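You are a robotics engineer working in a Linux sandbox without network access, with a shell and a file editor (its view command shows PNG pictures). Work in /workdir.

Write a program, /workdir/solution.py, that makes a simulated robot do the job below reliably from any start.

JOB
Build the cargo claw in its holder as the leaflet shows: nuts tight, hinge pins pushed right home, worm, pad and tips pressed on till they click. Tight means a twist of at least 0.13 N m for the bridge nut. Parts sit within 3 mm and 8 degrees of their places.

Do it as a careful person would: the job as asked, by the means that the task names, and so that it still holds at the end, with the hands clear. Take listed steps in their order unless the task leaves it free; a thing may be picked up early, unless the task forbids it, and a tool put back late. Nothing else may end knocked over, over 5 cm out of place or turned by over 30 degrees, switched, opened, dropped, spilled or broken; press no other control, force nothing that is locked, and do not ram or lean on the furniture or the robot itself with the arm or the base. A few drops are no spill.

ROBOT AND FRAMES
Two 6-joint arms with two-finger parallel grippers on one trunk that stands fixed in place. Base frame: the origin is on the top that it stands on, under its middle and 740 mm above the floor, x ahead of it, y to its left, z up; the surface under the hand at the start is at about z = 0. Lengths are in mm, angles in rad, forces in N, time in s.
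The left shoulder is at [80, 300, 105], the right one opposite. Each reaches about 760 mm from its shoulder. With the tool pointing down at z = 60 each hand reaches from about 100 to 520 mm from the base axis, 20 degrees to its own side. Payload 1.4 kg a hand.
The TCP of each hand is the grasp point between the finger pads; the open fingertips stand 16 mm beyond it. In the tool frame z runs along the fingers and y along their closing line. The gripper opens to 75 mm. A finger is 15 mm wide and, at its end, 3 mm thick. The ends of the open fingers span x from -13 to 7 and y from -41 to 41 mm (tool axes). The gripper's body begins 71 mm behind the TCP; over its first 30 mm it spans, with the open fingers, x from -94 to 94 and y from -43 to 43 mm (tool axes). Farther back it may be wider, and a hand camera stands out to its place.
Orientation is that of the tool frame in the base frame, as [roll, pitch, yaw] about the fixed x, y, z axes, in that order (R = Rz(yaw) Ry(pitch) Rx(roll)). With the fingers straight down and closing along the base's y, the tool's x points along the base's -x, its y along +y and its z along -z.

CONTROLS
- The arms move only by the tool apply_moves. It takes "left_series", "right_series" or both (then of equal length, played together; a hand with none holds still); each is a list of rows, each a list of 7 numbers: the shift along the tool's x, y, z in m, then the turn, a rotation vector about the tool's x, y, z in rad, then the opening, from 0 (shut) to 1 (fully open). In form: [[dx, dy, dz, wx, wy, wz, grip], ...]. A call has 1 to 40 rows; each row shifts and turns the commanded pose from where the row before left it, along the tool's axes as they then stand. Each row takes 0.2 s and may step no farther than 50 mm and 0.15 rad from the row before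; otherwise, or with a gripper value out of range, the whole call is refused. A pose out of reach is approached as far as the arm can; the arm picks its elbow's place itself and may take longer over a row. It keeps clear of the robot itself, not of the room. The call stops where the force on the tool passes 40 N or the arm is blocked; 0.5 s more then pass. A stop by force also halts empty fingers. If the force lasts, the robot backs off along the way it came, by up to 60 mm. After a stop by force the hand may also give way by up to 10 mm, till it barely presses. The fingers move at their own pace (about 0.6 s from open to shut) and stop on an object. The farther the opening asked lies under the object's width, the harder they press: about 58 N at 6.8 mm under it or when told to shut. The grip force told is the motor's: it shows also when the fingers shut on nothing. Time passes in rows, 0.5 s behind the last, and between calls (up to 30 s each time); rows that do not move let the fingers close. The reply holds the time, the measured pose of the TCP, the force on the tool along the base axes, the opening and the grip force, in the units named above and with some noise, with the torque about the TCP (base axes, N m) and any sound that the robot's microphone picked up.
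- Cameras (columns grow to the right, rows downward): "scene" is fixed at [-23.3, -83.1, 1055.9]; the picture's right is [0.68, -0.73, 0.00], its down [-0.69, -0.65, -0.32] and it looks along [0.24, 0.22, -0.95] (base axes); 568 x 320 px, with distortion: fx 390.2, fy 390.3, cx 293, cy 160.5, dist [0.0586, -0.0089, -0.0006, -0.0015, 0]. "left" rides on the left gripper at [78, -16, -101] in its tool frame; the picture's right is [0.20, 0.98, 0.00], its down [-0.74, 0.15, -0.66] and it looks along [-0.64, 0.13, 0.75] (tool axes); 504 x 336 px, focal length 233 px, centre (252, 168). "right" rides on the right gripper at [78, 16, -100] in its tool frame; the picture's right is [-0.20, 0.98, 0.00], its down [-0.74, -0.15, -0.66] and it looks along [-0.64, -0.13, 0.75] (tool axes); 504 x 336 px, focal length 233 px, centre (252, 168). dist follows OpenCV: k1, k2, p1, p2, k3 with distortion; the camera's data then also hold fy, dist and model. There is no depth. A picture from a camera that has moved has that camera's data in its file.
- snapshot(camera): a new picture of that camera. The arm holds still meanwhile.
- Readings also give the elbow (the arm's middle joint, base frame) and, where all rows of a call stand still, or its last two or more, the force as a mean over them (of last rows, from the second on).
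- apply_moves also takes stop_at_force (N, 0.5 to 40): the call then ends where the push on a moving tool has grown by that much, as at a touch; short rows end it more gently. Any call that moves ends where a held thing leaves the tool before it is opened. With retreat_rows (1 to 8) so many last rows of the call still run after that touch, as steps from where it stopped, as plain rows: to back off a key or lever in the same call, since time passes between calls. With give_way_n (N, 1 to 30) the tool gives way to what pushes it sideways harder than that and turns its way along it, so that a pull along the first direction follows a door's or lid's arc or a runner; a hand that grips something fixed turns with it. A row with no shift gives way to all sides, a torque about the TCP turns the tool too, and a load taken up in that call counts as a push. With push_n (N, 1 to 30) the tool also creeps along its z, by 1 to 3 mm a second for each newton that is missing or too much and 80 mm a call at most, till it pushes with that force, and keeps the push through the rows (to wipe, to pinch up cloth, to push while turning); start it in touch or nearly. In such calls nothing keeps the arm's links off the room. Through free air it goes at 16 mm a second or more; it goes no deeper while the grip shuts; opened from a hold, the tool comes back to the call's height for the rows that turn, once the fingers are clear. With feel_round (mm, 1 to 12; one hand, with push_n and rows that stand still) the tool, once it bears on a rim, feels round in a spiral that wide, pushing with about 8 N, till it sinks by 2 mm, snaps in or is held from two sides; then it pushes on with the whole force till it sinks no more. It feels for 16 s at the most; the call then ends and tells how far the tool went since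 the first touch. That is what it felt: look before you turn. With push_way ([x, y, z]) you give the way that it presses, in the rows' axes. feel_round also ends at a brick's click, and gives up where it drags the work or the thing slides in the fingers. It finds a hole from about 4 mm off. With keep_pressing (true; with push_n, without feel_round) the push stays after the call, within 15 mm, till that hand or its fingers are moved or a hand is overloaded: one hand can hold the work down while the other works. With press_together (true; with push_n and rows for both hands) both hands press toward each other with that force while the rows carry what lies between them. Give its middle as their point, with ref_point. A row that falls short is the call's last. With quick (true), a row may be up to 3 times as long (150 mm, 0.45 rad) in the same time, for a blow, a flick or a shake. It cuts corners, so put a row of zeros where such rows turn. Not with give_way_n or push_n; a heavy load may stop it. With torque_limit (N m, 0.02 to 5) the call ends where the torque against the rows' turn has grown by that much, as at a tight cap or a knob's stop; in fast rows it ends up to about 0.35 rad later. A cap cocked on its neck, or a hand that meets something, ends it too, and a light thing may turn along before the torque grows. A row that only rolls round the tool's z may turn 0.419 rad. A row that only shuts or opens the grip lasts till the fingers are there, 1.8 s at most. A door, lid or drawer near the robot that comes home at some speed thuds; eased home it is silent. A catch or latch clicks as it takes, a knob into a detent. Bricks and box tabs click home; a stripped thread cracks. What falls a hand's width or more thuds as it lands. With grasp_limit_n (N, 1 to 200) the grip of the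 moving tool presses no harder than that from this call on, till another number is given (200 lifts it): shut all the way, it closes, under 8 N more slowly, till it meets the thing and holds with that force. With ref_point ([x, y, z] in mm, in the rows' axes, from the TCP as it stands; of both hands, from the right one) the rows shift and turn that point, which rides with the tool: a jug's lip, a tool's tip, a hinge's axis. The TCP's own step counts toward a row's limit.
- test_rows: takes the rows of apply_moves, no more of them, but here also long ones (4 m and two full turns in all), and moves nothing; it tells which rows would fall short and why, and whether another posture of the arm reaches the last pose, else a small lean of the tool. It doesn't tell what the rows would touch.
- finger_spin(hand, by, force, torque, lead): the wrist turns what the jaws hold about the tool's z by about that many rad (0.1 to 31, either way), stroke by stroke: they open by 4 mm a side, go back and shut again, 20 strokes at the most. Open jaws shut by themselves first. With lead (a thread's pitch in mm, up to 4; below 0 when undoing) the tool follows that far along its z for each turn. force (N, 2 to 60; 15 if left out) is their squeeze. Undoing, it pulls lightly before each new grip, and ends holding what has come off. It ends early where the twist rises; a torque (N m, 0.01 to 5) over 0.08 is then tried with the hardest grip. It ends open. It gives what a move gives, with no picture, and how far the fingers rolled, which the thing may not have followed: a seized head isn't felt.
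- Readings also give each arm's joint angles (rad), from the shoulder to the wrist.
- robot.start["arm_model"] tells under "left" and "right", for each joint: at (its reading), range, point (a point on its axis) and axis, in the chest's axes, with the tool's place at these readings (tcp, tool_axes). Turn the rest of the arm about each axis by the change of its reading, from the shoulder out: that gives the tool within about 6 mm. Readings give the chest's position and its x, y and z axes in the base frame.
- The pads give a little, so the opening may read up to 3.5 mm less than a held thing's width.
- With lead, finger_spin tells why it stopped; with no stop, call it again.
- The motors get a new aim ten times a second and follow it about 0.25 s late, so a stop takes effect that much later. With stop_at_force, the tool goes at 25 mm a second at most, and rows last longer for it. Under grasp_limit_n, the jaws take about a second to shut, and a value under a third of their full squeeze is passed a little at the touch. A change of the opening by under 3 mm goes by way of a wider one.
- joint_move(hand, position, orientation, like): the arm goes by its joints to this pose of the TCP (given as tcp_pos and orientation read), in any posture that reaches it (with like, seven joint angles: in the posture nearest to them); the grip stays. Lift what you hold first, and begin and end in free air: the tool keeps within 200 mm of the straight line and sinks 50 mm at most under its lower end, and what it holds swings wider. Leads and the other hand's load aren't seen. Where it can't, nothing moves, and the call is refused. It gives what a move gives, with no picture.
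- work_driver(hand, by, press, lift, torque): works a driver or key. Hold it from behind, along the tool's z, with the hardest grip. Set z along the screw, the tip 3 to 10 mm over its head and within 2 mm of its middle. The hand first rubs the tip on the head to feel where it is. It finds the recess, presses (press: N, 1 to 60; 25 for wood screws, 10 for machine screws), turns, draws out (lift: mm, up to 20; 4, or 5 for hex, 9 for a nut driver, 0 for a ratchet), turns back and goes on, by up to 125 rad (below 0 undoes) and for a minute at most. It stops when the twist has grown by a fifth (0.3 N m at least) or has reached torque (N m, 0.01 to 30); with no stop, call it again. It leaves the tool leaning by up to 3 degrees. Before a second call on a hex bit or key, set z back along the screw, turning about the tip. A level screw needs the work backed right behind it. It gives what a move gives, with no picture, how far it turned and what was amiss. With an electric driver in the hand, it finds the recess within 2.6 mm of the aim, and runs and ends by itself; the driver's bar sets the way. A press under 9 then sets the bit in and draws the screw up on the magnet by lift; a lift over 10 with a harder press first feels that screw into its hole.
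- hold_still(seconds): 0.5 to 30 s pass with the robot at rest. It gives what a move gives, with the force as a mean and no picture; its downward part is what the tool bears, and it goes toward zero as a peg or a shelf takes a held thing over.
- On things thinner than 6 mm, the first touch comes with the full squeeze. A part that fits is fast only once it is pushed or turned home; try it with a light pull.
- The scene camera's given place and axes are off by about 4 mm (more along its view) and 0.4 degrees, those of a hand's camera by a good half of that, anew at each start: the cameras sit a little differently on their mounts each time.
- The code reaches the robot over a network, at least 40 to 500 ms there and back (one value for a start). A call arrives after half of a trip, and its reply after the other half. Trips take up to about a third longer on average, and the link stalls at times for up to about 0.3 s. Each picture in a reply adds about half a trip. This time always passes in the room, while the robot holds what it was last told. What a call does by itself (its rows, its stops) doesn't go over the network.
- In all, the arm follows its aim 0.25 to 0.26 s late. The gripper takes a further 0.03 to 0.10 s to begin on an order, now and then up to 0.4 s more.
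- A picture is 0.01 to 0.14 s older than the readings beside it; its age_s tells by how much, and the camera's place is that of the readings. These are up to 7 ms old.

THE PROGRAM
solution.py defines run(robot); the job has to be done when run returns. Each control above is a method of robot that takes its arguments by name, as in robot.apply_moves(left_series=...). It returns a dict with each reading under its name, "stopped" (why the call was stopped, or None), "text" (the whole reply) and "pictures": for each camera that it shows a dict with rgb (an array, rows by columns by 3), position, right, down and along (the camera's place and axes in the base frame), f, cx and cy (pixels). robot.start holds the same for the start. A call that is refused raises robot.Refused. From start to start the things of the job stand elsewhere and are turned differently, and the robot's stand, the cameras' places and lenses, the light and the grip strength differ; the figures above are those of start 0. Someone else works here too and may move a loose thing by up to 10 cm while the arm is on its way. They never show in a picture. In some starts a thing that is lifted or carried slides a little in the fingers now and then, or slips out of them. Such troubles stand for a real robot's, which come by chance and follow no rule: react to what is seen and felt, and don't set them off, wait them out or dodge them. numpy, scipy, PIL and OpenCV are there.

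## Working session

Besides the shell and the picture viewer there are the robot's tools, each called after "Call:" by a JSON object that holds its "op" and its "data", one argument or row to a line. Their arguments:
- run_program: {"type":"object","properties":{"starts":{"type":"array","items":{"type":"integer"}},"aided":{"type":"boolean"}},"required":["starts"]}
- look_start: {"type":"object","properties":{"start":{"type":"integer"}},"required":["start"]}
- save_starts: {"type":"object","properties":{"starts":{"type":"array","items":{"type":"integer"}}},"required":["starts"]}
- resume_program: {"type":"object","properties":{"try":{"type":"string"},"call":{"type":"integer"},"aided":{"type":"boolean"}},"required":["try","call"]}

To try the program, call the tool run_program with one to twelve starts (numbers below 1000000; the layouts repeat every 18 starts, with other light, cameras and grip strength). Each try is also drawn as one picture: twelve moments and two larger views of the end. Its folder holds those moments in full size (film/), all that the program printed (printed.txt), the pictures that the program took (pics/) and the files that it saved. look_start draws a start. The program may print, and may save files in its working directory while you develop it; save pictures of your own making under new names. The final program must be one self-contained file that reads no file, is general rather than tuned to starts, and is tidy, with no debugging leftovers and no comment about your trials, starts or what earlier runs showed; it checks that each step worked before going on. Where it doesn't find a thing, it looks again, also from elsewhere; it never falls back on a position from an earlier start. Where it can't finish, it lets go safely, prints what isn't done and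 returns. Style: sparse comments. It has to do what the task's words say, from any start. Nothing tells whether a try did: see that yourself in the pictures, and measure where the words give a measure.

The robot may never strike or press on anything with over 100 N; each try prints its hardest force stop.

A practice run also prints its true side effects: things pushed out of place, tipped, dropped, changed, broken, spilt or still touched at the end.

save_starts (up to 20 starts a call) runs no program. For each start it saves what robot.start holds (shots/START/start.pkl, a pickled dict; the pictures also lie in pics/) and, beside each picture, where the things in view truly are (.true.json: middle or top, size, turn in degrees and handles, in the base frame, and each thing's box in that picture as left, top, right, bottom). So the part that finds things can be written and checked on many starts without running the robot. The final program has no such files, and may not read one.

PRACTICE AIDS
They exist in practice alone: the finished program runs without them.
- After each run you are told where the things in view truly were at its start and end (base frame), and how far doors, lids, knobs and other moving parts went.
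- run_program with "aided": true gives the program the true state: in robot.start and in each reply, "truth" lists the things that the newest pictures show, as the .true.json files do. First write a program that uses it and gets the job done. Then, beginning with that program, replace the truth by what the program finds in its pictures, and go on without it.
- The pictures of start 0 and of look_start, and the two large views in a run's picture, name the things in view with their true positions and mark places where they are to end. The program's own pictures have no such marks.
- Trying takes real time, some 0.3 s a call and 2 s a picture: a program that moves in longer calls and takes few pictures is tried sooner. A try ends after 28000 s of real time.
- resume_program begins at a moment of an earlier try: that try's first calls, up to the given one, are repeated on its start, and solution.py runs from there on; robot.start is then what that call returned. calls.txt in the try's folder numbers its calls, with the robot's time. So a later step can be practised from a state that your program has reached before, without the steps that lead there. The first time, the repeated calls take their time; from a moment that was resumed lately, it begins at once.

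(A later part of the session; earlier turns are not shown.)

```bash
cd /workdir && cat src/j_hand.py
```

```text
# ---------------------------------------------------------------- picking and placing

GAP, OVER = 2.5, 5
AIMS = np.moveaxis(np.mgrid[-6:6.1:0.25, -6:6.1:0.25], 0, -1)


def passing(offsets, room):
    """The chance that a nose so far off its line gets past a ledge."""
    return 1 / (1 + norm(offsets / room, axis=-1) ** 6)


class Handler(Planner):
    """Takes parts up and brings them into their seats."""

    def go(self, arm, speed, *goals, rest=1):
        """Moves along straight lines through true tool poses."""
        path = np.vstack([arm.line(b, a) for a, b in zip((arm.tool(), *goals), goals)])
        if arm.link.room(path).min() < -0.03 or not arm.follow(path, speed, None, rest):
            raise Setback("the hand did not get through")

    def leave(self, arm, speed=50):
        """Goes back out of a tight place, the way that the hand came."""
        refuge, arm.refuge = arm.refuge, None
        if refuge is not None:
            reachable = arm.link.room(arm.line(refuge)).min() > -0.03
            self.go(arm, speed, refuge if reachable else arm.tool() @ shift(z=-25), rest=2)

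    def in_jaws(self, part, cov):
        """Turns a covariance about the pinch, in the tool's axes, into one of the held part."""
        A = adjoint(inv(part.local()) @ shift(*PINCH))
        cov = A @ cov @ A.T
        if part.kind.round:
            cov[5] = cov[:, 5] = 0
        return cov

    def slide(self, part, mm, deg):
        """Covariance of a slide between the jaws, which goes mostly downward."""
        down = np.r_[part.parent.tool()[2, :3] * [1, 0, 1], 0, 0, 0] * mm
        return self.in_jaws(part, spread([0.6 * mm, 0.1 * mm, 0.6 * mm], [0.2 * deg, deg, 0.2 * deg]) + np.outer(down, down))

    def unsure_grip(self, part):
        """Covariance of a part just grasped; the camera tells least along its line of sight."""
        ray = unit(PINCH - part.parent.lens[:3, 3])
        ray = np.r_[ray * [1, 0, 1] * 0.75 / np.clip(-part.parent.tool()[2, :3] @ ray, 0.3, 0.68), 0, 0, 0]
        return self.in_jaws(part, spread([0.5, 0.22, 0.5], [0.6, 1, 0.6]) + np.outer(ray, ray))

    def forget(self, part):
        self.lost[part.kind.name] = part.centre()
        self.ghosts += [(part.kind, part.pose())] * (part.parent is None)
        if part.seat:
            part.seat.part = None
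        if part in self.things:
            self.things.remove(part)

    def check_grip(self, arm):
        if arm.held and not arm.grips(arm.held.width):
            part, arm.held = arm.held, None
            self.forget(part)
            raise Setback(f"the {part.kind.name} slipped out")

    def gauge(self, view, parent=None):
        """Measures the holder, and a part in it that the next one goes onto."""
        if view.sees(self.holder, 1):
            view.take_bearings(self.holder)
        if parent not in (None, self.holder) and view.sees(parent, 1):
            self.belief.loosen(parent.block, parent.seat.play / 12)
            fit, slack = view.measure(parent, surprise=3.5), 16 * parent.seat.play
            if not fit.good and (wide := view.fit(parent, slack)).alike and wide.score > max(0.55, fit.score + 0.1):
                log("    parent moved", wide.change * [1, 1, 1, 57, 57, 57], "%.2f %.2f" % (fit.score, wide.score))  #dev
                self.belief.loosen(parent.block, slack)
                view.take(wide)

    def sight(self, arm, seat=None, pressed=False):
        """Measures the held part, which may have slid, and what its seat belongs to. False if the part is amiss."""
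        self.check_grip(arm)
        view, part, tries = View(arm, self.things), arm.held, []
        if seat:
            self.gauge(view, seat.parent)
        for handicap, mm, deg in ((0, 0.05, 1.2 if pressed else 0.2), (0.1, 2, 5), (0.14, 5, 12)):
            cov = self.slide(part, mm, deg)
            fit = view.fit(part, cov)
            rise = part.pose()[2, :3] @ (apply(twist(fit.change), part.middle) - part.middle)
            handicap += 0.03 * max(fit.surprise - 2.5, 0) + 0.1 * (rise > 1.5 and not pressed)
            tries.append((fit.score * fit.alike - handicap, cov, fit))
            hidden = tries[0][2].shown < 0.65 * part.shown
            if hidden or tries[-1][0] > part.score - 0.08:
                break
        _, cov, fit = max(tries, key=lambda one: one[0])
        fit.good = fit.score > 0.4 and (fit.alike or fit.surprise < 3 and fit.count > 15)
        if fit.good:
            self.belief.loosen(part.block, cov)
            view.take(fit)
            part.score, part.shown = fit.score, part.shown or fit.shown
        show(view, [(part, fit)] + FITS)  #dev
        if fit is not tries[0][2]: log("    slid", fit.good, fit.change * [1, 1, 1, 57, 57, 57], [round(t[2].score, 2) for t in tries])  #dev
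        if hidden: log("    hidden %.2f %.2f" % (fit.shown, part.shown))  #dev
        return fit.good or hidden

    def approach(self, move, opening):
        """Brings the open jaws round a part."""
        arm, part = move.arm, move.part
        goal, planned = lambda: part.pose() @ move.reach, part.pose()
        self.travel(arm, arm.joints_for(moved(goal(), move.out)), opening)
        doubt = part.seat.play / 12 if part.seat else lying(part.kind, part.pose(), 1, 1.5)
        self.belief.loosen(part.block, doubt)
        view = self.look(arm)
        fit = view.measure(part, surprise=8) if part in self.things else None
        if fit: show(view, [(part, fit)])  #dev
        if not part.seat and not (fit and fit.good):
            self.forget(part)
            raise Setback(f"the {part.kind.name} is not where it was")
        arm.refuge = moved(goal(), move.out)
        way = arm.line(goal(), arm.refuge)
        if norm(untwist(inv(planned) @ part.pose()) / np.repeat([9, 0.6], 3)) > 1 or not self.terrain(arm, part).around(arm, way, hand_points(opening - 2)[::2]).all():
            arm.refuge = None
            raise Setback(f"the {part.kind.name} has to be reached another way")
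        self.go(arm, 45, arm.refuge, moved(goal(), unit(move.out)), rest=2)
        view = View(arm, self.things)
        self.gauge(view)
        self.belief.loosen(part.block, doubt / 4)
        fit = view.measure(part, surprise=9)
        show(view, [(part, fit)])  #dev
        if not fit.good and not part.seat:
            raise Setback(f"the {part.kind.name} was lost from sight")
        weight = leeway(UP, 1.7, 1.5, 2, 6 if part.kind.round else 2.5)
        arm.settle(goal(), PINCH, weight, 4)
        if norm(weight @ arm.error(goal(), PINCH)) > 3:
            raise Setback(f"the jaws did not get round the {part.kind.name}")

    def grasp(self, move):
        arm, part, opening = move.arm, move.part, move.width + move.part.gap
        self.approach(move, opening)
        error = untwist(inv(arm.tool() @ shift(*PINCH)) @ part.pose() @ move.reach @ shift(*PINCH))
        log("  closing", error * [1, 1, 1, 57, 57, 57], tell(self, part))  #dev
        arm.shut()
        log("  closed", arm.width, arm.squeeze, arm.force)  #dev
        if not arm.grips(move.width) or arm.width > move.width + 2:
            arm.wait(3, max(opening, arm.width + part.gap))
            raise Setback(f"the jaws missed the {part.kind.name}")
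        part.grip = shift(*PINCH) @ twist(error * [1, 0, 1, 0, 1, 0]) @ shift(*-PINCH) @ inv(move.hold)
        part.width, part.hold = move.width, move.hold
        arm.held, arm.refuge = part, moved(arm.tool(), self.lift(part))
        self.regard(arm)

    def regard(self, arm):
        """Starts afresh from the pose in which the held part was grasped."""
        part = arm.held
        part.put(arm, part.grip, 1e-8 * np.eye(6))
        part.score, part.shown, part.exit, part.gap = 0.65, 0, None, WIDE
        self.belief.loosen(part.block, self.unsure_grip(part))

    def pick(self, move):
        self.grasp(move)
        self.leave(move.arm, 45)
        self.sight(move.arm)

    def target(self, part, seat, turn, back, aside=(0, 0)):
        """The tool's pose that has the held part so far back from its seat, and so far off its line."""
        return moved(seat.pose() @ turn, np.r_[aside, -back] @ seat.axes()) @ inv(part.local())

    def offset(self, part, seat):
        """How far the part's nose is off its line, in two directions, and how far it has yet to go."""
        return seat.axes() @ (apply(part.pose(), seat.nose) - apply(seat.pose(), seat.nose)) * [1, 1, -1]

    def offset_change(self, part, seat):
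        """The change of that offset per change of the belief."""
        W, G = part.place()
        return (seat.axes() * [[1], [1], [-1]]) @ np.c_[np.eye(3), -skew(apply(W, seat.nose))] @ (G - seat.parent.place()[1])

    def stance_for(self, arm, seat, terrain):
        """The stance at a seat for the held part; a grip that is only a little off the planned one may count as that."""
        part, hold = arm.held, inv(arm.held.local())
        off = untwist(inv(hold) @ part.hold)
        holds = np.array([hold, hold @ twist(off / max(1, norm(off[:3]) / 3, norm(off[3:]) / 0.06))])
        exact, near = self.stances(arm, terrain, part.kind, seat.pose(), seat.turns, holds, part.width + seat.gap - 2,
                                   -seat.way() * (seat.entry + HOVER), 0.02)
        return exact if np.isfinite(exact.cost) else near

    def carry(self, arm, seat):
        """Brings the held part before its seat. Returns the stance for it."""
        part, terrain = arm.held, self.terrain(arm)
        stance = self.stance_for(arm, seat, terrain)
        if np.isinf(stance.cost):
            raise Setback(f"the {part.kind.name} cannot be seated as it is held")
        backs = seat.entry + HOVER + np.arange(0, 50, 5)
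        Q = arm.joints_for(np.array([self.target(part, seat, stance.turn, back) for back in backs]))
        Q = Q[np.cumprod(arm.link.room(Q) > 0.01) > 0]
        clear = terrain.around(arm, Q, self.load_points(arm, arm.width))
        k = np.argmax(np.minimum(clear, 10) * np.cumprod(terrain.around(arm, Q, hand_points(arm.width)) > 0))
        log("  carry", "%.1f" % stance.cost, Q[k], backs[k], clear[k], stance.out)  #dev
        self.travel(arm, Q[k])
        if not self.sight(arm, seat) and not self.sight(arm, seat) and seat.parent:
            part.suspect = True
            raise Setback(f"the {part.kind.name} cannot be made out in the hand")
        arm.refuge = self.target(part, seat, stance.turn, backs[k])
        return stance

    def chances(self, part, seat, room, misses):
        """For each of the aims, how likely it is to get the nose past a ledge that it has missed at some offsets."""
        H = self.offset_change(part, seat)[:2]
        doubt = H @ self.belief.P @ H.T + 0.6 ** 2 * np.eye(2)
        hole = (1 + ((AIMS @ inv(doubt)) * AIMS).sum(-1) / 3) ** -2.5
        for miss in misses:
            hole *= 1 - 0.9 * passing(AIMS - miss, room)
        chance = cv2.filter2D(hole, -1, passing(AIMS, room), borderType=cv2.BORDER_CONSTANT)
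        return chance * np.exp(-(AIMS ** 2).sum(-1) / 40)

    def align(self, arm, seat, turn, ledge, misses):
        """Holds the nose just short of a ledge, where it has a good chance to pass. False if it stays far off."""
        part, nose = arm.held, apply(arm.held.local(), seat.nose)
        weight = leeway(seat.way(), 1, 1.2, 1.3, 6 if part.kind.round else 1)
        weight[:3, :3] = seat.axes() / np.r_[np.clip(ledge.room / 2.5, 0.35, 1), 1.2][:, None]
        for k in range(7):
            if k in (1 if misses else 0, 4):
                self.sight(arm, seat)
            chance, offset = self.chances(part, seat, ledge.room, [miss - ledge.centre for miss in misses]), self.offset(part, seat)
            aim, off = AIMS.reshape(-1, 2)[chance.argmax()] + ledge.centre, norm(AIMS + ledge.centre - offset[:2], axis=2)
            goal = self.target(part, seat, turn, ledge.depth + GAP, aim)
            log("    align", offset, aim, "%.2f" % (chance.flat[off.argmin()] / chance.max()), np.degrees(arm.error(goal, nose)[3:]), arm.force)  #dev
            ready = abs(offset[2] - ledge.depth - GAP) < 1.5 + 0.15 * k and norm((weight @ arm.error(goal, nose))[3:]) < 1.1 + 0.2 * k
            if ready and chance.flat[off.argmin()] > (0.88 - 0.04 * k) * chance.max():
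                return True
            arm.nudge(goal, nose, weight)
        return norm(self.offset(part, seat)[:2] - aim) < 4

    def skid(self, arm, seat):
        """How far aside the nose goes when a level push is stopped: the soft wrist gives way along its own arc."""
        nose = apply(arm.held.local(), seat.nose)
        give = seat.axes() @ arm.jacobian(apply(arm.tool(), nose))[:3] @ arm.strain_for(arm.q, seat.way(), nose)
        return -3 * np.clip(give[:2] / give[2], -1, 1)

    def press(self, arm, seat, turn, ledge, vigour, sway):
        """Moves the held part on until it clicks, bears on something or is deep enough to sink by itself.
        Returns the offset at which its nose came to the ledge."""
        part, efforts = arm.held, [(force, rocking) for force in seat.presses for rocking in (False, True)]
        nose, start = apply(part.local(), seat.nose), self.offset(part, seat)
        step = max(start[2] - ledge.depth, 0) + OVER
        free = arm.advance(seat.way(), nose, step) > step - 2.5
        touch = (2 * start + self.offset(part, seat)) / 3
        for _ in range(16):
            self.check_grip(arm)
            offset = self.offset(part, seat)
            log("  pressed", free, offset, arm.force, arm.clicked)  #dev
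            if self.taken(arm, seat) or offset[2] < -7:
                break
            if free and offset[2] > 1.5:
                step = min(offset[2] + (not seat.sinks), 9)
                centre = next((ahead.centre for ahead in seat.ledges if ahead.depth < offset[2]), 0)
                aside = np.where((ledge.room < 2) & (offset[2] < ledge.depth), offset[:2], centre)
                self.go(arm, 25, self.target(part, seat, turn, offset[2] - step, aside))
                free = offset[2] - self.offset(part, seat)[2] > step - 2
                continue
            inside = seat.gate.depth - offset[2]
            fitting = [(force, rocking) for force, rocking in efforts if
                       (inside > 4 and offset[2] > seat.jams if rocking else inside > 1.5 or force == seat.presses[0])]
            if not fitting:
                break
            force, rocking = fitting[0]
            if rocking:
                log("  rock", force)  #dev
                arm.rock(0.8 * force * seat.way(), (2.5 + sway) * seat.axes()[:2], nose, 0.035 * sway)
            else:
                arm.push(force * vigour ** (inside > 1.5) * seat.way(), nose)
            free = offset[2] - self.offset(part, seat)[2] > 1.5
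            if not free:
                efforts.remove(fitting[0])
        return touch[:2]

    def taken(self, arm, seat):
        """Whether the seat has clicked, or the part is where it sinks by itself."""
        return arm.clicked if seat.clicks else seat.sinks and self.offset(arm.held, seat)[2] < 1.5

    def bearing(self, part, seat):
        """Works out which ledge has stopped the nose, and learns from that. Returns None if it passed them all."""
        H, accounts, room = self.offset_change(part, seat), [], np.array([5.0, 5.0])
        for ledge in [*seat.ledges, None]:
            mean, sd = np.array([0, 0, ledge.depth if ledge else -seat.sinks]), np.r_[np.hypot(room / 2, 0.35), 0.5]
            doubt, gap = H @ self.belief.P @ H.T + np.diag(sd ** 2), mean - self.offset(part, seat)
            accounts.append((gap @ np.linalg.solve(doubt, gap) + np.log(np.linalg.det(doubt)), ledge, mean, sd))
            room = np.minimum(room, ledge.room + abs(ledge.centre) if ledge else 0)
        misfit, ledge, mean, sd = min(accounts, key=lambda account: account[0])
        sd *= max(1, misfit / 20)
        log("  bearing", self.offset(part, seat), np.sqrt(np.diag(H @ self.belief.P @ H.T)), np.round([a[0] for a in accounts], 1), tell(self, part))  #dev
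        for k in [0, 1] * (ledge is not seat.ledges[0]) + [2] * bool(ledge):
            self.belief.learn(H[k], mean[k] - self.offset(part, seat)[k], sd[k])
        log("  learnt", self.offset(part, seat))  #dev
        return ledge

    def insert(self, arm, seat, turn):
        """Gets the held part into its seat, by sight and by what each touch tells."""
        part, arm.clicked, misses, level = arm.held, False, defaultdict(list), seat.way()[2] > -0.5
        skids = [self.skid(arm, seat)] if level else [np.zeros(2)]
        for vigour in (1, 1.25, 1.45):
            ledge, start = seat.gate, arm.refuge
            if ledge is not seat.ledges[0]:
                start = self.target(part, seat, turn, seat.entry + GAP + 2, ledge.centre)
                self.go(arm, 35, start)
                arm.settle(start, apply(part.local(), seat.nose), leeway(seat.way(), 1.2, 3, 2, 2))
            self.go(arm, 35, start, self.target(part, seat, turn, ledge.depth + GAP + 0.5, ledge.centre), rest=2)
            for count in range(6):
                missed, at_gate = misses[ledge.depth], ledge is seat.gate
                if not self.align(arm, seat, turn, ledge._replace(centre=ledge.centre - 0.45 * at_gate * np.mean(skids, 0)), missed):
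                    break
                log("  aligned %.0f" % self.robot.clock, len(missed), self.offset(part, seat), np.mean(skids, 0), tell(self, part))  #dev
                poised = self.offset(part, seat)[:2]
                touch = self.press(arm, seat, turn, ledge, vigour, 0 if at_gate else min(2.5 * len(missed), 5.5))
                if self.taken(arm, seat):
                    return
                before = self.offset(part, seat)
                self.sight(arm, seat, True)
                stop, offset = self.bearing(part, seat), self.offset(part, seat)
                if arm.clicked if seat.clicks else not stop and offset[2] < seat.slack + 0.3 * count:
                    return
                stop = stop or (ledge if seat.clicks else Ledge(offset[2], np.array([3.0, 3.0]), np.zeros(2)))
                if level and at_gate and stop is ledge:
                    missed.append(poised)
                    skids.append(offset[:2] - poised)
                else:
                    misses[stop.depth].append(touch + (offset - before)[:2] if stop is ledge else offset[:2])
                ledge = stop
            arm.relax()
            self.go(arm, 30, arm.refuge, rest=0)
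            arm.sync(arm.aim)
            self.belief.loosen(part.block, self.unsure_grip(part))
            self.sight(arm, seat, True)
        part.suspect = True
        raise Setback(f"the {part.kind.name} does not go in")

    def set_down(self, arm, seat, turn):
        part = arm.held
        goal, foot = self.target(part, seat, turn, 4), apply(part.local(), part.middle)
        self.go(arm, 35, arm.refuge, goal)
        arm.settle(goal, foot, leeway(UP, 5, 2, 1.5, 8))
        for _ in range(3):
            step = max(apply(arm.tool(), self.load_points(arm, arm.width))[:, 2].min() - TABLE, 0) + 4
            if arm.advance(-UP, foot, step) < step - 2:
                break
        log("  down", self.offset(part, seat), arm.force)  #dev
        if apply(arm.tool(), self.load_points(arm, arm.width))[:, 2].min() > 8:
            self.table[norm(CELLS - part.centre() * [1, 1, 0], axis=2) < part.radius + 30] = False
            raise Setback("something lies in the way")

    def count_in(self, part, seat):
        part.put(seat.parent, moved(seat.T, -seat.sinks * UP), seat.play)
        seat.part, part.seat = part, seat

    def unseat(self, part, T):
        """Counts a part that stands short of its seat, at T, as loose again."""
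        part.put(None, T, spread(1, 1))
        part.seat.part, part.seat = None, None

    def seen_home(self, view, part, clicked=False):
        """Whether a picture shows a part in its seat. One that stands short of it counts as loose again."""
        seat = part.seat
        way = np.r_[part.pose()[:3, :3].T @ seat.way(), 0, 0, 0]
        home, short = view.fit(part), view.fit(part, np.outer(way, way) * 6 ** 2)
        log("  check", "%.2f %.2f %.1f" % (home.score, short.score, -short.change @ way))  #dev
        seen_short = short.alike and -short.change @ way > seat.slack and short.score > max(home.score + 0.12, 0.5)
        if not clicked if seat.clicks else seen_short:
            self.unseat(part, part.pose() @ twist(short.change))
            raise Setback(f"the {part.kind.name} is not home")
        return home.alike and home.score > 0.52

    def confirm(self, parts):
        """Looks from one side after another until some parts have shown in their seats. Forgets those that don't."""
        misses = dict.fromkeys(parts, 0)
        for view in self.views_round(np.mean([part.centre() for part in parts], 0), (220, 240, 220, 260)):
            for part in filter(view.sees, list(misses)):
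                misses[part] += 1
                if self.seen_home(view, part):
                    del misses[part]
            if not misses:
                return
        gone = [part for part in misses if misses[part] > 1]
        for part in gone:
            self.unseat(part, part.pose())
            self.forget(part)
        if gone:
            raise Setback(f"the {gone[0].kind.name} did not stay in its seat")

    def let_go(self, arm, seat, out):
        """Opens the jaws as wide as their way out allows, so that they don't drag the part along."""
        terrain, way, width = self.terrain(arm), np.vstack([arm.q, arm.line(moved(arm.tool(), out))]), arm.held.width
        gaps = [gap for gap in (8, 12) if terrain.around(arm, way, hand_points(width + gap)[::2]).min() > 2]
        log("  gaps", gaps)  #dev
        arm.wait(2, width + max([seat.gap, *gaps]))
        arm.held, arm.refuge = None, moved(arm.tool(), out)

    def release(self, arm, seat, stance):
        """Lets go of a part that is in its seat or on the table, and looks whether it stays."""
        part, kind = arm.held, seat.kind
        arm.relax()
        if seat.clicks and not arm.clicked:
            arm.push(seat.presses[-1] * seat.way(), apply(part.local(), seat.nose))
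            arm.relax()
        W = part.pose()
        self.let_go(arm, seat, stance.out)
        if seat.parent:
            self.count_in(part, seat)
        elif kind.stands(seat.T):
            W = kind.stood(W)
            part.put(None, W, lying(kind, W, 3, 4))
        else:
            part.put(None, W, spread(3, 4))
            part.suspect = True
        self.leave(arm)
        view = View(arm, self.things)
        self.gauge(view)
        if seat.parent and not self.seen_home(view, part, arm.clicked) and kind in (BUSH, BRIDGE, NUT, FINGER):
            return self.confirm([part])
        fit = view.measure(part, surprise=3.5 if seat.parent else 6)
        if not seat.parent and not fit.good:
            self.belief.loosen(part.block, lying(kind, W, 10, 15))
            fit = view.measure(part, 0.58)
        show(view, FITS[::-1])  #dev
        log("  released %.0f" % self.robot.clock, part.kind.name, fit.good, self.belief.x[part.block] * [1, 1, 1, 57, 57, 57], tell(self, part))  #dev
        if not seat.parent and (part.suspect or not fit.good):
            self.forget(part)

    def place(self, arm, seat):
        stance = self.carry(arm, seat)
        if seat.parent:
            self.insert(arm, seat, stance.turn)
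        else:
            self.set_down(arm, seat, stance.turn)
        self.release(arm, seat, stance)
```

```bash
cd /workdir && ls -la --time-style=full-iso runs/024_start44 | head -20 && cut -c1-220 runs/024_start44/log.txt | grep -v -E "align |nudge|advance|pressed|twisted|stroke|fallen|travel|glimpse|spot|relay|costs" | head -150
```

```text
total 224328
drwxr-xr-x   5 agent agent      4096 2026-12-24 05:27:48.470428592 +0000 .
drwxr-xr-x 111 agent agent      4096 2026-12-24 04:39:48.226290898 +0000 ..
-rw-r--r--   1 agent agent   2978472 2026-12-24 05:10:28.567158300 +0000 bench718.pkl
-rw-r--r--   1 agent agent     25314 1970-01-01 00:00:00.000000000 +0000 calls.txt
-rw-r--r--   1 agent agent 225193924 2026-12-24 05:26:20.142424369 +0000 end.pkl
drwxr-xr-x   2 agent agent      4096 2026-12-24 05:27:48.322428585 +0000 film
-rw-r--r--   1 agent agent   1157497 1970-01-01 00:00:00.000000000 +0000 film.png
-rw-r--r--   1 agent agent     26729 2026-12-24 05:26:19.874424357 +0000 log.txt
drwxr-xr-x   2 agent agent      4096 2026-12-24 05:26:15.266424136 +0000 mine
drwxr-xr-x   2 agent agent     12288 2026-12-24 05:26:15.256352205 +0000 pics
-rw-r--r--   1 agent agent         0 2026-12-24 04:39:48.789707192 +0000 printed.txt
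-rw-r--r--   1 agent agent    280376 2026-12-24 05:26:19.879526664 +0000 rec.pkl
-rw-r--r--   1 agent agent      1143 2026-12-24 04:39:48.232108472 +0000 solution.py
CHECKPOINT 718 1421.8 cpu 3
  check 0.70 0.68 0.8
  check 0.26 0.24 -3.9
  check 0.71 0.69 2.6
  check 0.79 0.79 0.3
  check 0.08 0.08 -8.1
  check 0.35 0.39 18.8
  check 0.23 0.23 15.5
SETBACK 1450 the finger did not stay in its seat
  slots [ 0.   -0.06 -0.06]
  slots [0.73 0.17 0.45]
  slots [ 0.   -0.06 -0.06]
search [ 315. -105.    0.] True 0.553 20
search [255. -95.   0.] True 0.402 20
  slots [0.75 0.22 0.46]
  slots [0.72 0.44 0.56]
  slots [ 0.78  0.44 -0.06]
search [335. 485.   0.] True 0.304 20
search [ 275. -155.    0.] True 0.281 20
  slots [0.69 0.32 0.05]
search [285. 525.   0.] True 0.247 20
search [365. -65.   0.] True 0.153 20
search [ 205. -135.    0.] True 0.125 20
  slots [0.77 0.6  0.36]
search [365. 365.   0.] True 0.111 20
search [ 195. -475.    0.] True 0.096 20
search [ 405. -455.    0.] True 0.092 20
  slots [0.73 0.51 0.3 ]
search [305. 375.   0.] True 0.090 20
search [195. 705.   0.] True 0.083 20
search [405. -15.   0.] True 0.075 20
search [ 425. -395.    0.] True 0.062 20
search [425. 215.   0.] True 0.050 20
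search [ 435. -335.    0.] True 0.039 20
  slots [0.78 0.47 0.37]
  slots [0.58 0.12 0.18]
  slots [0.74 0.42 0.33]
SETBACK 1781 no finger was found
  slots [0.71 0.09 0.38]
  slots [0.78 0.48 0.2 ]
search [325. 465.   0.] True 0.337 20
search [ 275. -325.    0.] True 0.268 20
  slots [0.71 0.36 0.14]
search [275. 515.   0.] True 0.265 20
  slots [0.77 0.35 0.31]
search [335. 405.   0.] True 0.218 20
  slots [ 0.   -0.06 -0.06]
search [115.  75.   0.] True 0.202 20
  slots [0.75 0.38 0.16]
  slots [0.77 0.56 0.26]
search [265. 455.   0.] True 0.178 20
  slots [ 0.81 -0.06 -0.06]
search [235. 565.   0.] True 0.160 20
search [ 425. -325.    0.] True 0.143 20
search [ 435. -265.    0.] True 0.115 20
  slots [0.71 0.57 0.48]
search [335. 345.   0.] True 0.096 20
  slots [0.73 0.39 0.52]
  slots [0.71 0.42 0.51]
search [ 375. -285.    0.] True 0.096 20
search [215. 505.   0.] True 0.071 20
search [155. 505.   0.] True 0.045 20
search [ 475. -215.    0.] True 0.038 20
search [ 115. -155.    0.] True 0.032 20
  slots [ 0.   -0.06 -0.06]
search [115. 555.   0.] True 0.024 20
  slots [0.66 0.25 0.57]
SETBACK 2114 no finger was found
  slots [0.79 0.28 0.42]
  slots [0.77 0.36 0.63]
search [265. 255.   0.] True 0.549 20
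search [ 375. -115.    0.] True 0.459 20
  slots [0.8  0.37 0.62]
search [245. 195.   0.] True 0.406 20
search [375. -55.   0.] True 0.350 20
search [225. 455.   0.] True 0.315 20
CAPPED
END 2224.6 98 cpu 157
```

```bash
cd /workdir && cat src/f_world.py src/f_zfallen.py
```

```text
# ---------------------------------------------------------------- where the things are

WIDE, NARROW = 14, 7


def lying(kind, T, mm, deg, sink=0.01):
    """Covariance of a thing that rests at T and is unsure in its place and heading alone."""
    A = adjoint(frame(T[:3, :3].T))
    return A @ spread([mm, mm, sink], [0.01, 0.01, 0.01 if kind.round and abs(T[2, 2]) > 0.9 else deg]) @ A.T


class Thing:
    """A shape with an uncertain pose on the table, on another thing or in a hand."""

    def __init__(self, belief, kind, T, cov):
        self.belief, self.kind, self.block = belief, kind, belief.add(0, 0)
        self.shape, self.middle, self.radius = kind.shape, kind.middle, kind.radius
        self.seat = self.width = self.hold = self.grip = self.exit = None
        self.score, self.shown, self.suspect, self.gap = 1, 0, False, WIDE
        self.put(None, T, cov)

    def put(self, parent, T, cov):
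        self.parent, self.origin = parent, T
        self.belief.reset(self.block, cov)

    def local(self):
        return self.origin @ twist(self.belief.x[self.block])

    def place(self):
        """The pose, and its world twist per change of the belief."""
        W, G = self.parent.place() if self.parent else (np.eye(4), np.zeros((6, len(self.belief.x))))
        W = W @ self.local()
        G[:, self.block] = adjoint(W)
        return W, G

    def centre(self):
        return apply(self.pose(), self.middle)

    def pose(self):
        if self.parent is None:
            return self.local()
        return (self.parent.tool() if isinstance(self.parent, Arm) else self.parent.pose()) @ self.local()


class View:
    """A fresh picture of a hand camera, in which things can be measured."""

    def __init__(self, arm, things, pic=None):
        self.arm, self.things, self.belief = arm, things, arm.belief
        self.pic = pic or arm.snapshot()
        FITS.clear()  #dev

    def hand(self):
        T = inv(self.arm.lens_pose())
        return [(PALM, T)] + [(JAWS[s], T @ shift(0, s * self.arm.width / 2)) for s in JAWS]

    def others(self, thing, T):
        """The hand, and the things that lie before or behind the one at T."""
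        eye, items = inv(self.arm.camera()[0]), self.hand()
        P = apply(T, thing.middle)
        for other in self.things:
            if other is not thing:
                U = eye @ other.pose()
                Q = apply(U, other.middle)
                if rad(angle(P, Q)) < 1.2 * (thing.radius / norm(P) + other.radius / norm(Q)) + 0.05:
                    items.append((other.shape, U))
        return items

    def blur(self, thing, T):
        """Covariance of what a model's flaws make of a fitted pose; depth is the least sure."""
        P = apply(T, thing.middle)
        along, scale = T[:3, :3].T @ unit(P), norm(P) / self.pic.f
        cov = spread(0.15 * scale + 0.03, np.degrees(0.2 * scale / thing.radius))
        cov[:3, :3] += np.outer(along, along) * ((0.8 if thing.kind in PARTS else 0.12) * scale * norm(P) / thing.radius) ** 2
        A = adjoint(shift(*thing.middle))
        return A @ cov @ A.T

    def haze(self, part, T):
        """Covariance for what one picture hardly tells of a small part: its distance, and its tilt toward the camera."""
        P, A, cov = apply(T, part.middle), adjoint(shift(*part.middle)), np.zeros((6, 6))
        along = np.outer(*[unit(P) @ T[:3, :3]] * 2)
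        cov[:3, :3], cov[3:, 3:] = along * (norm(P) / 12) ** 2, (np.eye(3) - along) * (2.5 * norm(P) / self.pic.f / part.radius) ** 2
        return A @ cov @ A.T

    def fit(self, thing, slack=0):
        """Fits a thing about where it is believed to be, give or take a further covariance."""
        (C, eye), (W, G) = self.arm.camera(), thing.place()
        H, T = adjoint(inv(W)) @ (G - eye), inv(C) @ W
        cov, P = H @ self.belief.P @ H.T + self.blur(thing, T) + slack, apply(T, thing.middle)
        J = (np.eye(3) - np.outer(unit(P), unit(P))) @ T[:3, :3] @ np.c_[np.eye(3), -skew(thing.middle)]
        reach = 3 * np.sqrt(np.linalg.eigvalsh(J @ cov @ J.T)[-1]) * self.pic.f / max(P[2], 30)
        step = self.pic.spacing(thing, T)
        if reach > 5:
            fit = search_fit(self.pic, thing.shape, T, cov, self.others(thing, T), min(reach, 60), step=step)
        else:
            fit = Fit(self.pic, thing.shape, T, cov, self.others(thing, T), step=step)
        fit.H, fit.change = H, untwist(inv(T) @ fit.T)
        fit.before = cov + self.haze(thing, T) * (thing.kind in PARTS)
        fit.shown, fit.tinted, _, _, fit.bare = self.likeness(thing.kind, fit.T, self.others(thing, fit.T))
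        fit.alike = fit.count > 15 and (fit.tinted > 0.5 or (fit.score > 0.55 and fit.bare < 0.35))
        return fit

    def take(self, fit):
        """Learns from a fit; the less so, the farther the linear model has had to stretch."""
        stretch = min(0.3, 2 * norm(fit.change[3:]) + norm(fit.change[:3]) / 300)
        after = inv(inv(fit.before) + fit.info)
        self.belief.absorb(fit.H, fit.before, after @ np.linalg.solve(fit.cov, fit.change), after + stretch ** 2 * (fit.before - after))
        return stretch

    def measure(self, thing, score=0.45, surprise=6.0, again=True):
        """Fits a thing and, if the fit is good, learns from it."""
        fit = self.fit(thing)
        fit.good = fit.alike and fit.score > score and fit.surprise < surprise
        if again: FITS.append((thing, fit))  #dev
        if fit.good and self.take(fit) > 0.08 and again:
            self.measure(thing, score, surprise, False)
        return fit

    def take_bearings(self, thing):
        """Measures a fixed thing. Where that is not as expected, the arm has given way."""
        fit = self.measure(thing, surprise=3.5)
        if fit.alike and not fit.good:
            self.belief.loosen(self.arm.drift, np.diag((2.5 * self.arm.DRIFT) ** 2))
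            self.belief.loosen(self.arm.flex, np.diag(self.arm.FLEX ** 2))
            self.measure(thing, 0.48, 5)

    def measure_jaws(self):
        """Learns from the sight of the jaws' blades how the camera sits on the hand."""
        blades = Shape([s for side in JAWS for s in placed(shift(0, side * self.arm.width / 2), JAWS[side].solids[:4])])
        T, H = inv(self.arm.lens_pose()), np.zeros((6, len(self.belief.x)))
        H[:, self.arm.mount] = -adjoint(inv(T))
        cov = H @ self.belief.P @ H.T + spread(0.15, 0.1)
        fit = search_fit(self.pic, blades, T, cov, [(PALM, T)], 14)
        if fit.score > 0.45 and fit.surprise < 6:
            self.belief.absorb(H, cov, untwist(inv(T) @ fit.T), fit.cov)
        return fit

    def sees(self, thing, margin=0):
        P = apply(inv(self.arm.camera()[0]) @ thing.pose(), thing.middle)
        return 40 < P[2] and norm(P) < 560 and self.pic.inside(self.pic.project(P), -margin * thing.radius * self.pic.f / P[2])

    def covered(self, things=None):
        """The pixels that the hand and the known things account for."""
        eye, mask = inv(self.arm.camera()[0]), np.zeros(self.pic.rgb.shape[:2], np.uint8)
        for shape, T in self.hand() + [(thing.shape, eye @ thing.pose()) for thing in (self.things if things is None else things)]:
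            for V, _ in shape.solids:
                P = apply(T, V)
                if P[:, 2].min() > 20:
                    cv2.fillConvexPoly(mask, cv2.convexHull(np.round(self.pic.project(P)).astype(np.int32)), 1)
        return grown(mask, 2)

    def likeness(self, kind, T, others=(), covered=None):
        """How much of a thing at T is in sight, how much of that has its tints, how much of its surroundings
        is table, the middle of its leading tints, and how much of its place is table."""
        P = apply(T, kind.shape.V)
        grid = self.pic.window(P)
        if grid.size < 18 or P[:, 2].min() < 20:
            return 0, 0, 0, None, 0
        rays, (u, v) = self.pic.rays(grid.reshape(-1, 2)), np.moveaxis(grid, -1, 0)
        depth, solid, _ = kind.shape.cast(T, rays)
        body, material = np.isfinite(depth).reshape(u.shape), kind.shape.material[solid].reshape(u.shape)
        plain = (first_hits(others, rays)[0] >= depth).reshape(u.shape) if covered is None else ~covered[v, u]
        tint, core, ring = self.pic.tints[v, u], grown(body, -1) & plain, grown(body, 3) & ~grown(body, 1) & plain
        leading = body & plain & (SHOWS[material] & kind.key).any(-1) & ~SHOWS[material, 0]
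        if not core.any() or not leading.any():
            return 0, 0, 0, None, 0
        shown = (body & plain).sum() / body.sum() * self.pic.inside(self.pic.project(P), 0).mean()
        clean, bare = (tint[ring] == 0).sum() / (ring.sum() + 1), (tint[core] == 0).mean()
        return shown, SHOWS[material, tint][core].mean(), clean, grid[leading].mean(0), bare

    def ground(self, uv, height):
        """The point at some height that a pixel shows."""
        C = self.arm.camera()[0]
        ray = C[:3, :3] @ self.pic.rays(np.asarray(uv, float))
        return C[:3, 3] + ray * (height - C[2, 3]) / min(ray[2], -0.05)

    def patches(self, kind, covered):
        """Middles of the unexplained patches that have a kind's tints and about its size."""
        mask = grown(grown(kind.key[self.pic.tints] & ~covered, -1), 1)
        _, _, boxes, middles = cv2.connectedComponentsWithStats(mask.astype(np.uint8))
        eye = self.arm.camera()[0][:3, 3]
        for (_, _, width, height, area), uv in zip(boxes[1:], middles[1:]):
            spot = self.ground(uv, 10)
            scale = norm(spot - eye) / self.pic.f / norm(self.pic.rays(uv))
            if norm(spot - eye) < min(520, 2 * eye[2]) and spot[0] > -40 and area > 15:
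                if 0.3 < np.sqrt(area) * scale / kind.radius and max(width, height) * scale / kind.radius < 3.6:
                    yield uv

    def doubt(self, W):
        """Covariance of the camera's pose, as it shows in a thing at W."""
        H = adjoint(inv(W)) @ self.arm.camera()[1]
        return H @ self.belief.P @ H.T

    def guesses(self, kind, uv, covered):
        """The best fits of a kind, in any of its ways of lying, to the patch at uv."""
        C, rough = self.arm.camera()[0], []
        for rest in kind.rests:
            middle = apply(rest, kind.middle)
            W = moved(rest, self.ground(uv, middle[2]) - middle)
            for last in (False, False, True)[kind in PARTS:]:
                shown, tinted, clean, at, _ = self.likeness(kind, inv(C) @ W, covered=covered)
                if at is not None and not last:
                    W = moved(W, self.ground(uv, middle[2]) - self.ground(at, middle[2]))
            rough.append((tinted * clean * (shown > 0.4), W))
        for rating, W in sorted(rough, key=lambda pair: -pair[0])[:3]:
            if rating > 0.3:
                probe, T = Thing(Belief(), kind, W, 0), inv(C) @ W
                cov = lying(kind, W, 3 + kind.radius / 6, 10, 1) + self.doubt(W)
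                fit = search_fit(self.pic, kind.shape, T, cov, self.others(probe, T), 5 + kind.radius / 6, step=self.pic.spacing(probe, T))
                shown, tinted, clean = self.likeness(kind, fit.T, covered=covered)[:3]
                if shown > 0.6 and fit.count > 18 and fit.score > 0.55 and fit.score * tinted * clean > (0.5 if kind in PARTS else 0.36):
                    found, middle = C @ fit.T, apply(W, kind.middle)
                    turn = rot(UP * rotvec(found[:3, :3] @ W[:3, :3].T)) @ W[:3, :3]
                    spot = self.ground(self.pic.project(apply(fit.T, kind.middle)), middle[2])
                    yield fit.score * tinted * clean, kind, frame(turn, spot - turn @ kind.middle)

    def adopt(self, kind, W):
        """Adds a thing at W if the picture bears it out."""
        thing = Thing(self.belief, kind, W, lying(kind, W, 15, 5))
        if self.measure(thing, 0.55, 4.5).good:
            self.things[:] = [old for old in self.things
                              if old.parent or norm(old.centre() - thing.centre()) > 0.5 * min(kind.radius, old.radius)]
            self.things.append(thing)

    def discover(self, kinds, near=None):
        covered, eye = self.covered(), inv(self.arm.camera()[0])
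        found = [guess for kind in kinds for uv in self.patches(kind, covered)
                 if near is None or norm(self.ground(uv, 10) - near) < 640 for guess in self.guesses(kind, uv, covered)]
        taken = []
        for _, kind, W in sorted(found, key=lambda guess: -guess[0]):
            P = apply(eye @ W, kind.middle)
            if all(rad(angle(P, other)) > 0.8 * radius / norm(other) for other, radius in taken):
                taken.append((P, kind.radius))
                self.adopt(kind, W)

    def count_slots(self, rack):
        """A rack that was partly hidden is easily mistaken by one slot; moves it along if it then fits better."""
        origin, ratings = rack.origin, {}
        for step in (0, -SLOT_STEP, SLOT_STEP):
            rack.origin = origin @ shift(0, step)
            fit = self.fit(rack, spread([0.5, 1, 0.01], 0.1) * bool(step))
            ratings[step] = fit.score * fit.tinted * fit.alike - 0.06 * bool(step)
        log("  slots", np.round(list(ratings.values()), 2))  #dev
        rack.origin = origin @ shift(0, max(ratings, key=ratings.get))

    def discover_fingers(self, rack):
        if self.sees(rack) and sum(thing.kind is FINGER for thing in self.things) < FINGER.count:
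            self.count_slots(rack)
        for slot in SLOTS:
            poses = rack.pose() @ slot @ RACK.turns
            probes = [Thing(self.belief, FINGER, W, lying(FINGER, W, 1.5, 1.5, 0.2) + spread(0.01, 1)) for W in poses
                      if not any(old.kind is FINGER and norm(old.pose()[:3, 3] - W[:3, 3]) < 20 for old in self.things)]
            fits = [(self.fit(probe), probe) for probe in probes if self.sees(probe)]
            fit, probe = max(fits, key=lambda pair: pair[0].score * pair[0].tinted, default=(None, None))
            if fit and fit.shown > 0.6 and fit.score > 0.5 and fit.tinted > 0.7:
                self.take(fit)
                self.things.append(probe)

    def find_spline(self, servo):
        """A servo looks much the same from both ends; turns it round if its brass spline shows at the other one."""
        uv = self.pic.project(apply(inv(self.arm.camera()[0]) @ servo.pose() @ [np.eye(4), END_FOR_END], SPLINE))
        u, v = np.moveaxis(np.clip(uv + 0.5, 0, self.pic.size - 1).astype(int), -1, 0)
        here, there = grown(tint_set("brass")[self.pic.tints], 1)[v, u].mean(1)
        if there > here + 0.4 and (self.pic.inside(uv) & ~self.covered(())[v, u]).mean() > 0.85:
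            log("  servo turned round", here, there)  #dev
            W = servo.pose() @ END_FOR_END
            servo.put(None, W, lying(SERVO, W, 3, 3))
            self.measure(servo)

    def study(self, kinds):
        """Measures the known things in sight, forgets loose ones that are gone, and adds new ones of some kinds."""
        for thing in sorted(self.things, key=lambda thing: -thing.radius):
            if thing.parent is None and self.sees(thing, thing.kind not in PARTS) and (thing.kind not in PARTS or self.sure()):
                fit = self.measure(thing)
                if thing.kind in PARTS and not fit.good and fit.shown > 0.75 and fit.bare > 0.5:
                    self.things.remove(thing)
        for kind in (HOLDER, RACK):
            if not any(thing.kind is kind for thing in self.things):
                self.discover([kind])
        for thing in list(self.things):
            if thing.kind is RACK and self.sure():
                self.discover_fingers(thing)
            if thing.kind is HOLDER and self.sure():
                self.discover(kinds, thing.centre())
        for thing in self.things:
            if thing.kind is SERVO and thing.parent is None and SERVO.stands(thing.pose()) and self.sees(thing):
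                self.find_spline(thing)

    def sure(self):
        """Whether the camera's tilt is known well enough to tell small things apart by their places."""
        return np.trace(self.doubt(np.eye(4))[3:5, 3:5]) < rad(1.2) ** 2
# ---------------------------------------------------------------- parts that have fallen

class Glimpse:
    """A kept picture, and those of its pixels that may show a kind and that the hand and some things do not explain."""

    def __init__(self, view, kind, things):
        self.pic, self.kind, self.camera = view.pic, kind, view.arm.camera()[0]
        self.scene = view.hand() + [(thing.shape, inv(self.camera) @ thing.pose()) for thing in things]
        width, height = self.pic.size
        rays = self.pic.rays(np.moveaxis(np.mgrid[0:height:2, 0:width:2][::-1], 0, -1).reshape(-1, 2) + 0.5)
        hits = [first_hits(self.scene, some) for some in np.array_split(rays, 12)]
        depth, _, _, material, _ = (np.concatenate(column) for column in zip(*hits))
        depth = np.minimum(depth, self.camera[2, 3] / np.maximum(-rays @ self.camera[2, :3], 0.05))
        self.depth, material = (np.kron(a.reshape(-1, (width + 1) // 2), np.ones((2, 2), int))[:height, :width]
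                                for a in (depth, material))
        tints = SHOWS[kind.shape.material[kind.shape.material != MATERIAL["hole"]]].any(0)
        odd = np.array([(self.pic.tints == tint) & ~grown(SHOWS[material, tint], 3) for tint in range(1, len(tints))])
        self.odd, self.foreign = grown(grown(odd[tints[1:]].any(0), -1), 1), odd[~tints[1:]].any(0)
        self.shows, self.eye = tints[self.pic.tints], self.camera[:3, 3]

    def spots(self):
        """About where the odd patches of the kind's leading tints and size lie, unless foreign things surround them."""
        leading = self.odd & self.kind.key[self.pic.tints]
        count, labels = cv2.connectedComponents(grown(leading, 3).astype(np.uint8))
        for label in range(1, count):
            v, u = np.nonzero((labels == label) & leading)
            uv, depth = np.c_[u, v], np.percentile(self.depth[v, u], 70) - 8
            size, P = depth / self.pic.f / self.kind.radius, self.pic.rays(uv.mean(0)) * depth
            if 60 < norm(P) < 520 and len(u) > max(15, 0.06 / size ** 2) and np.ptp(uv, axis=0).max() * size < 3.2:
                if self.foreign[grown(labels == label, 4) & (labels != label)].mean() < 0.5:
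                    yield apply(self.camera, P)

    def aside(self, places, spot):
        """How far some places lie from the line of sight of a spot."""
        return norm(np.cross(places - self.eye, unit(spot - self.eye)), axis=1)

    def focus(self, earlier):
        """Settles on the patch whose line of sight best meets those of earlier glimpses. Tells whether there is one."""
        last, nearer = earlier[-1], np.arange(-30, 130, 4)
        places = last.spot + nearer[:, None] * unit(last.eye - last.spot)
        doubt = abs(nearer) / 10 + sum(one.aside(places, one.spot) for one in earlier)
        misses = lambda spot: doubt - doubt.min() + self.aside(places, spot)
        spot = min(self.spots(), key=lambda spot: misses(spot).min(), default=None)
        if spot is None or misses(spot).min() > 16 + self.kind.radius / 2:
            return False
        self.spot = self.eye + unit(spot - self.eye) * norm(places[misses(spot).argmin()] - self.eye)
        P, pixels = apply(inv(self.camera), self.spot), np.argwhere(self.odd)[:, ::-1]
        self.pixels = pixels[norm(pixels - self.pic.project(P), axis=1) < (1.3 * self.kind.radius + 3) * self.pic.f / P[2]]
        v, u = distance_transform_edt(~grown(self.shows, 1), return_distances=False, return_indices=True)
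        self.ways_in = np.stack([u - np.arange(u.shape[1]), v - np.arange(len(v))[:, None]], -1)
        return len(self.pixels) > 10

    def misfit(self, X, material):
        """How badly each of many sets of points covers the patch, in mm, and the shift that would help."""
        P = apply(inv(self.camera), X).astype(np.float32)
        uv, scale = self.pic.project(P).astype(np.float32), P[:, :1, 2:] / self.pic.f
        u, v = np.moveaxis(np.clip(uv + 0.5, 0, self.pic.size - 1).astype(int), -1, 0)
        strays = self.ways_in[v, u] * scale * (self.pic.inside(uv) & (P[..., 2] < self.depth[v, u] + 6))[..., None]
        pixels = self.pixels[::len(self.pixels) // 50 + 1]
        unlike = np.float32(1e5) * ~SHOWS[material, self.pic.tints[pixels[:, 1:], pixels[:, :1]]]
        nearest = ((uv * uv).sum(-1)[:, None] - np.float32(2 * pixels) @ np.swapaxes(uv, 1, 2) + unlike).argmin(-1)
        bare = (pixels - np.take_along_axis(uv, nearest[..., None], 1)) * scale
        steps = np.stack([(some / np.maximum(norm(some, axis=2, keepdims=True) / 10, 1)).mean(1) for some in (strays, bare)])
        return sum(np.minimum(norm(some, axis=2), 10).mean(1) for some in (strays, bare)), steps.sum(0) @ self.camera[:3, :2].T

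    def overlap(self, W):
        """The share of the patch and of the kind at W that agree."""
        T, (u, v) = inv(self.camera) @ W, self.pixels.T
        depth, solid, _ = self.kind.shape.cast(T, self.pic.rays(self.pixels))
        agreed = (np.isfinite(depth) & SHOWS[self.kind.shape.material[solid], self.pic.tints[v, u]]).sum()
        grid = self.pic.window(apply(T, self.kind.shape.V), 1e5).reshape(-1, 2)
        (depth, solid, _), (u, v) = self.kind.shape.cast(T, self.pic.rays(grid)), grid.T
        wrong = ((depth < self.depth[v, u] + 6) & ~SHOWS[self.kind.shape.material[solid], self.pic.tints[v, u]]).sum()
        return agreed / (len(self.pixels) + wrong)


def meeting(glimpses):
    """The point nearest to the lines of sight of the patches of some glimpses."""
    weights = [1.03 * np.eye(3) - np.outer(*[unit(one.spot - one.eye)] * 2) for one in glimpses]
    return np.linalg.solve(sum(weights), sum(W @ one.spot for W, one in zip(weights, glimpses)))


def rough_poses(kind, glimpses, count=16):
    """The poses, in any attitude, that best cover the patches of some glimpses."""
    ups = []
    for tilt, way in itertools.product(range(0, 91 if kind is BUSH else 181, 30), range(0, 360, 30)):
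        R = (turn_y(tilt) @ turn_z(way))[:3, :3]
        if all(((R @ kind.turns[:, :3, :3])[:, 2] @ other[2]).max() < 0.99 for other in ups):
            ups.append(R)
    R = np.array([spin(2, rad(heading)) @ up for up in ups for heading in range(0, 360, 20)
                  if heading < kind.period or abs(up[2, 2]) < 0.99])
    skins = [(surface([solid], kind.radius / 4), MATERIAL[solid[1]]) for solid in kind.shape.solids if solid[1] != "hole"]
    points, material = np.vstack([X for X, _ in skins]), np.concatenate([[m] * len(X) for X, m in skins])
    W = frame(R, meeting(glimpses) - R @ points.mean(0))
    for keep in (2000, 2000, 600, 300, 100, 100, 100, count):
        costs, shifts = zip(*(one.misfit(apply(W, points), material) for one in glimpses))
        W = moved(W, 1.5 * np.mean(shifts, 0))[np.argsort(sum(costs))[:keep]]
    return W


def fine_pose(kind, glimpses, W):
    """Fits a pose to the edges in one glimpse after another. Returns a rating of it, and the pose."""
    cov = kind.about_middle(4, 12)
    for reach in (7, 3):
        scores = []
        for one in glimpses:
            T = inv(one.camera) @ W
            fit = search_fit(one.pic, kind.shape, T, cov, one.scene, reach, step=one.pic.spacing(kind, T))
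            if fit.count > 15 and fit.score > 0.3:
                W, cov = one.camera @ fit.T, fit.cov + kind.about_middle(0.8, 2.5)
            scores.append(fit.score if fit.count > 15 else 0.4)
    low = apply(W, kind.shape.V)[:, 2].min() - TABLE
    likely = 0.04 * (kind.stands(W) and abs(low) < 2) - 0.02 * max(-3 - low, 0)
    log("    fallen %.2f %.2f" % (np.mean(scores), np.mean([one.overlap(W) for one in glimpses])), apply(W, kind.middle), W[:3, 2], W[:3, 0], "low %.1f" % low)  #dev
    return 0.7 * np.mean(scores) + 0.3 * np.mean([one.overlap(W) for one in glimpses]) + likely, W


def fallen_pose(kind, glimpses):
    """The best rating of a pose in some glimpses, and that pose. The likeliest one is also tried end for end."""
    rated = [fine_pose(kind, glimpses, W) for W in rough_poses(kind, glimpses)]
    best = lambda: max(rated, key=lambda pair: pair[0])
    flips = [shift(*kind.middle) @ turn @ shift(*-kind.middle) for turn in (turn_x(180), turn_y(180), turn_z(180))]
    rated += [fine_pose(kind, glimpses, best()[1] @ flip) for flip in flips if kind is not BUSH]
    return best()
```

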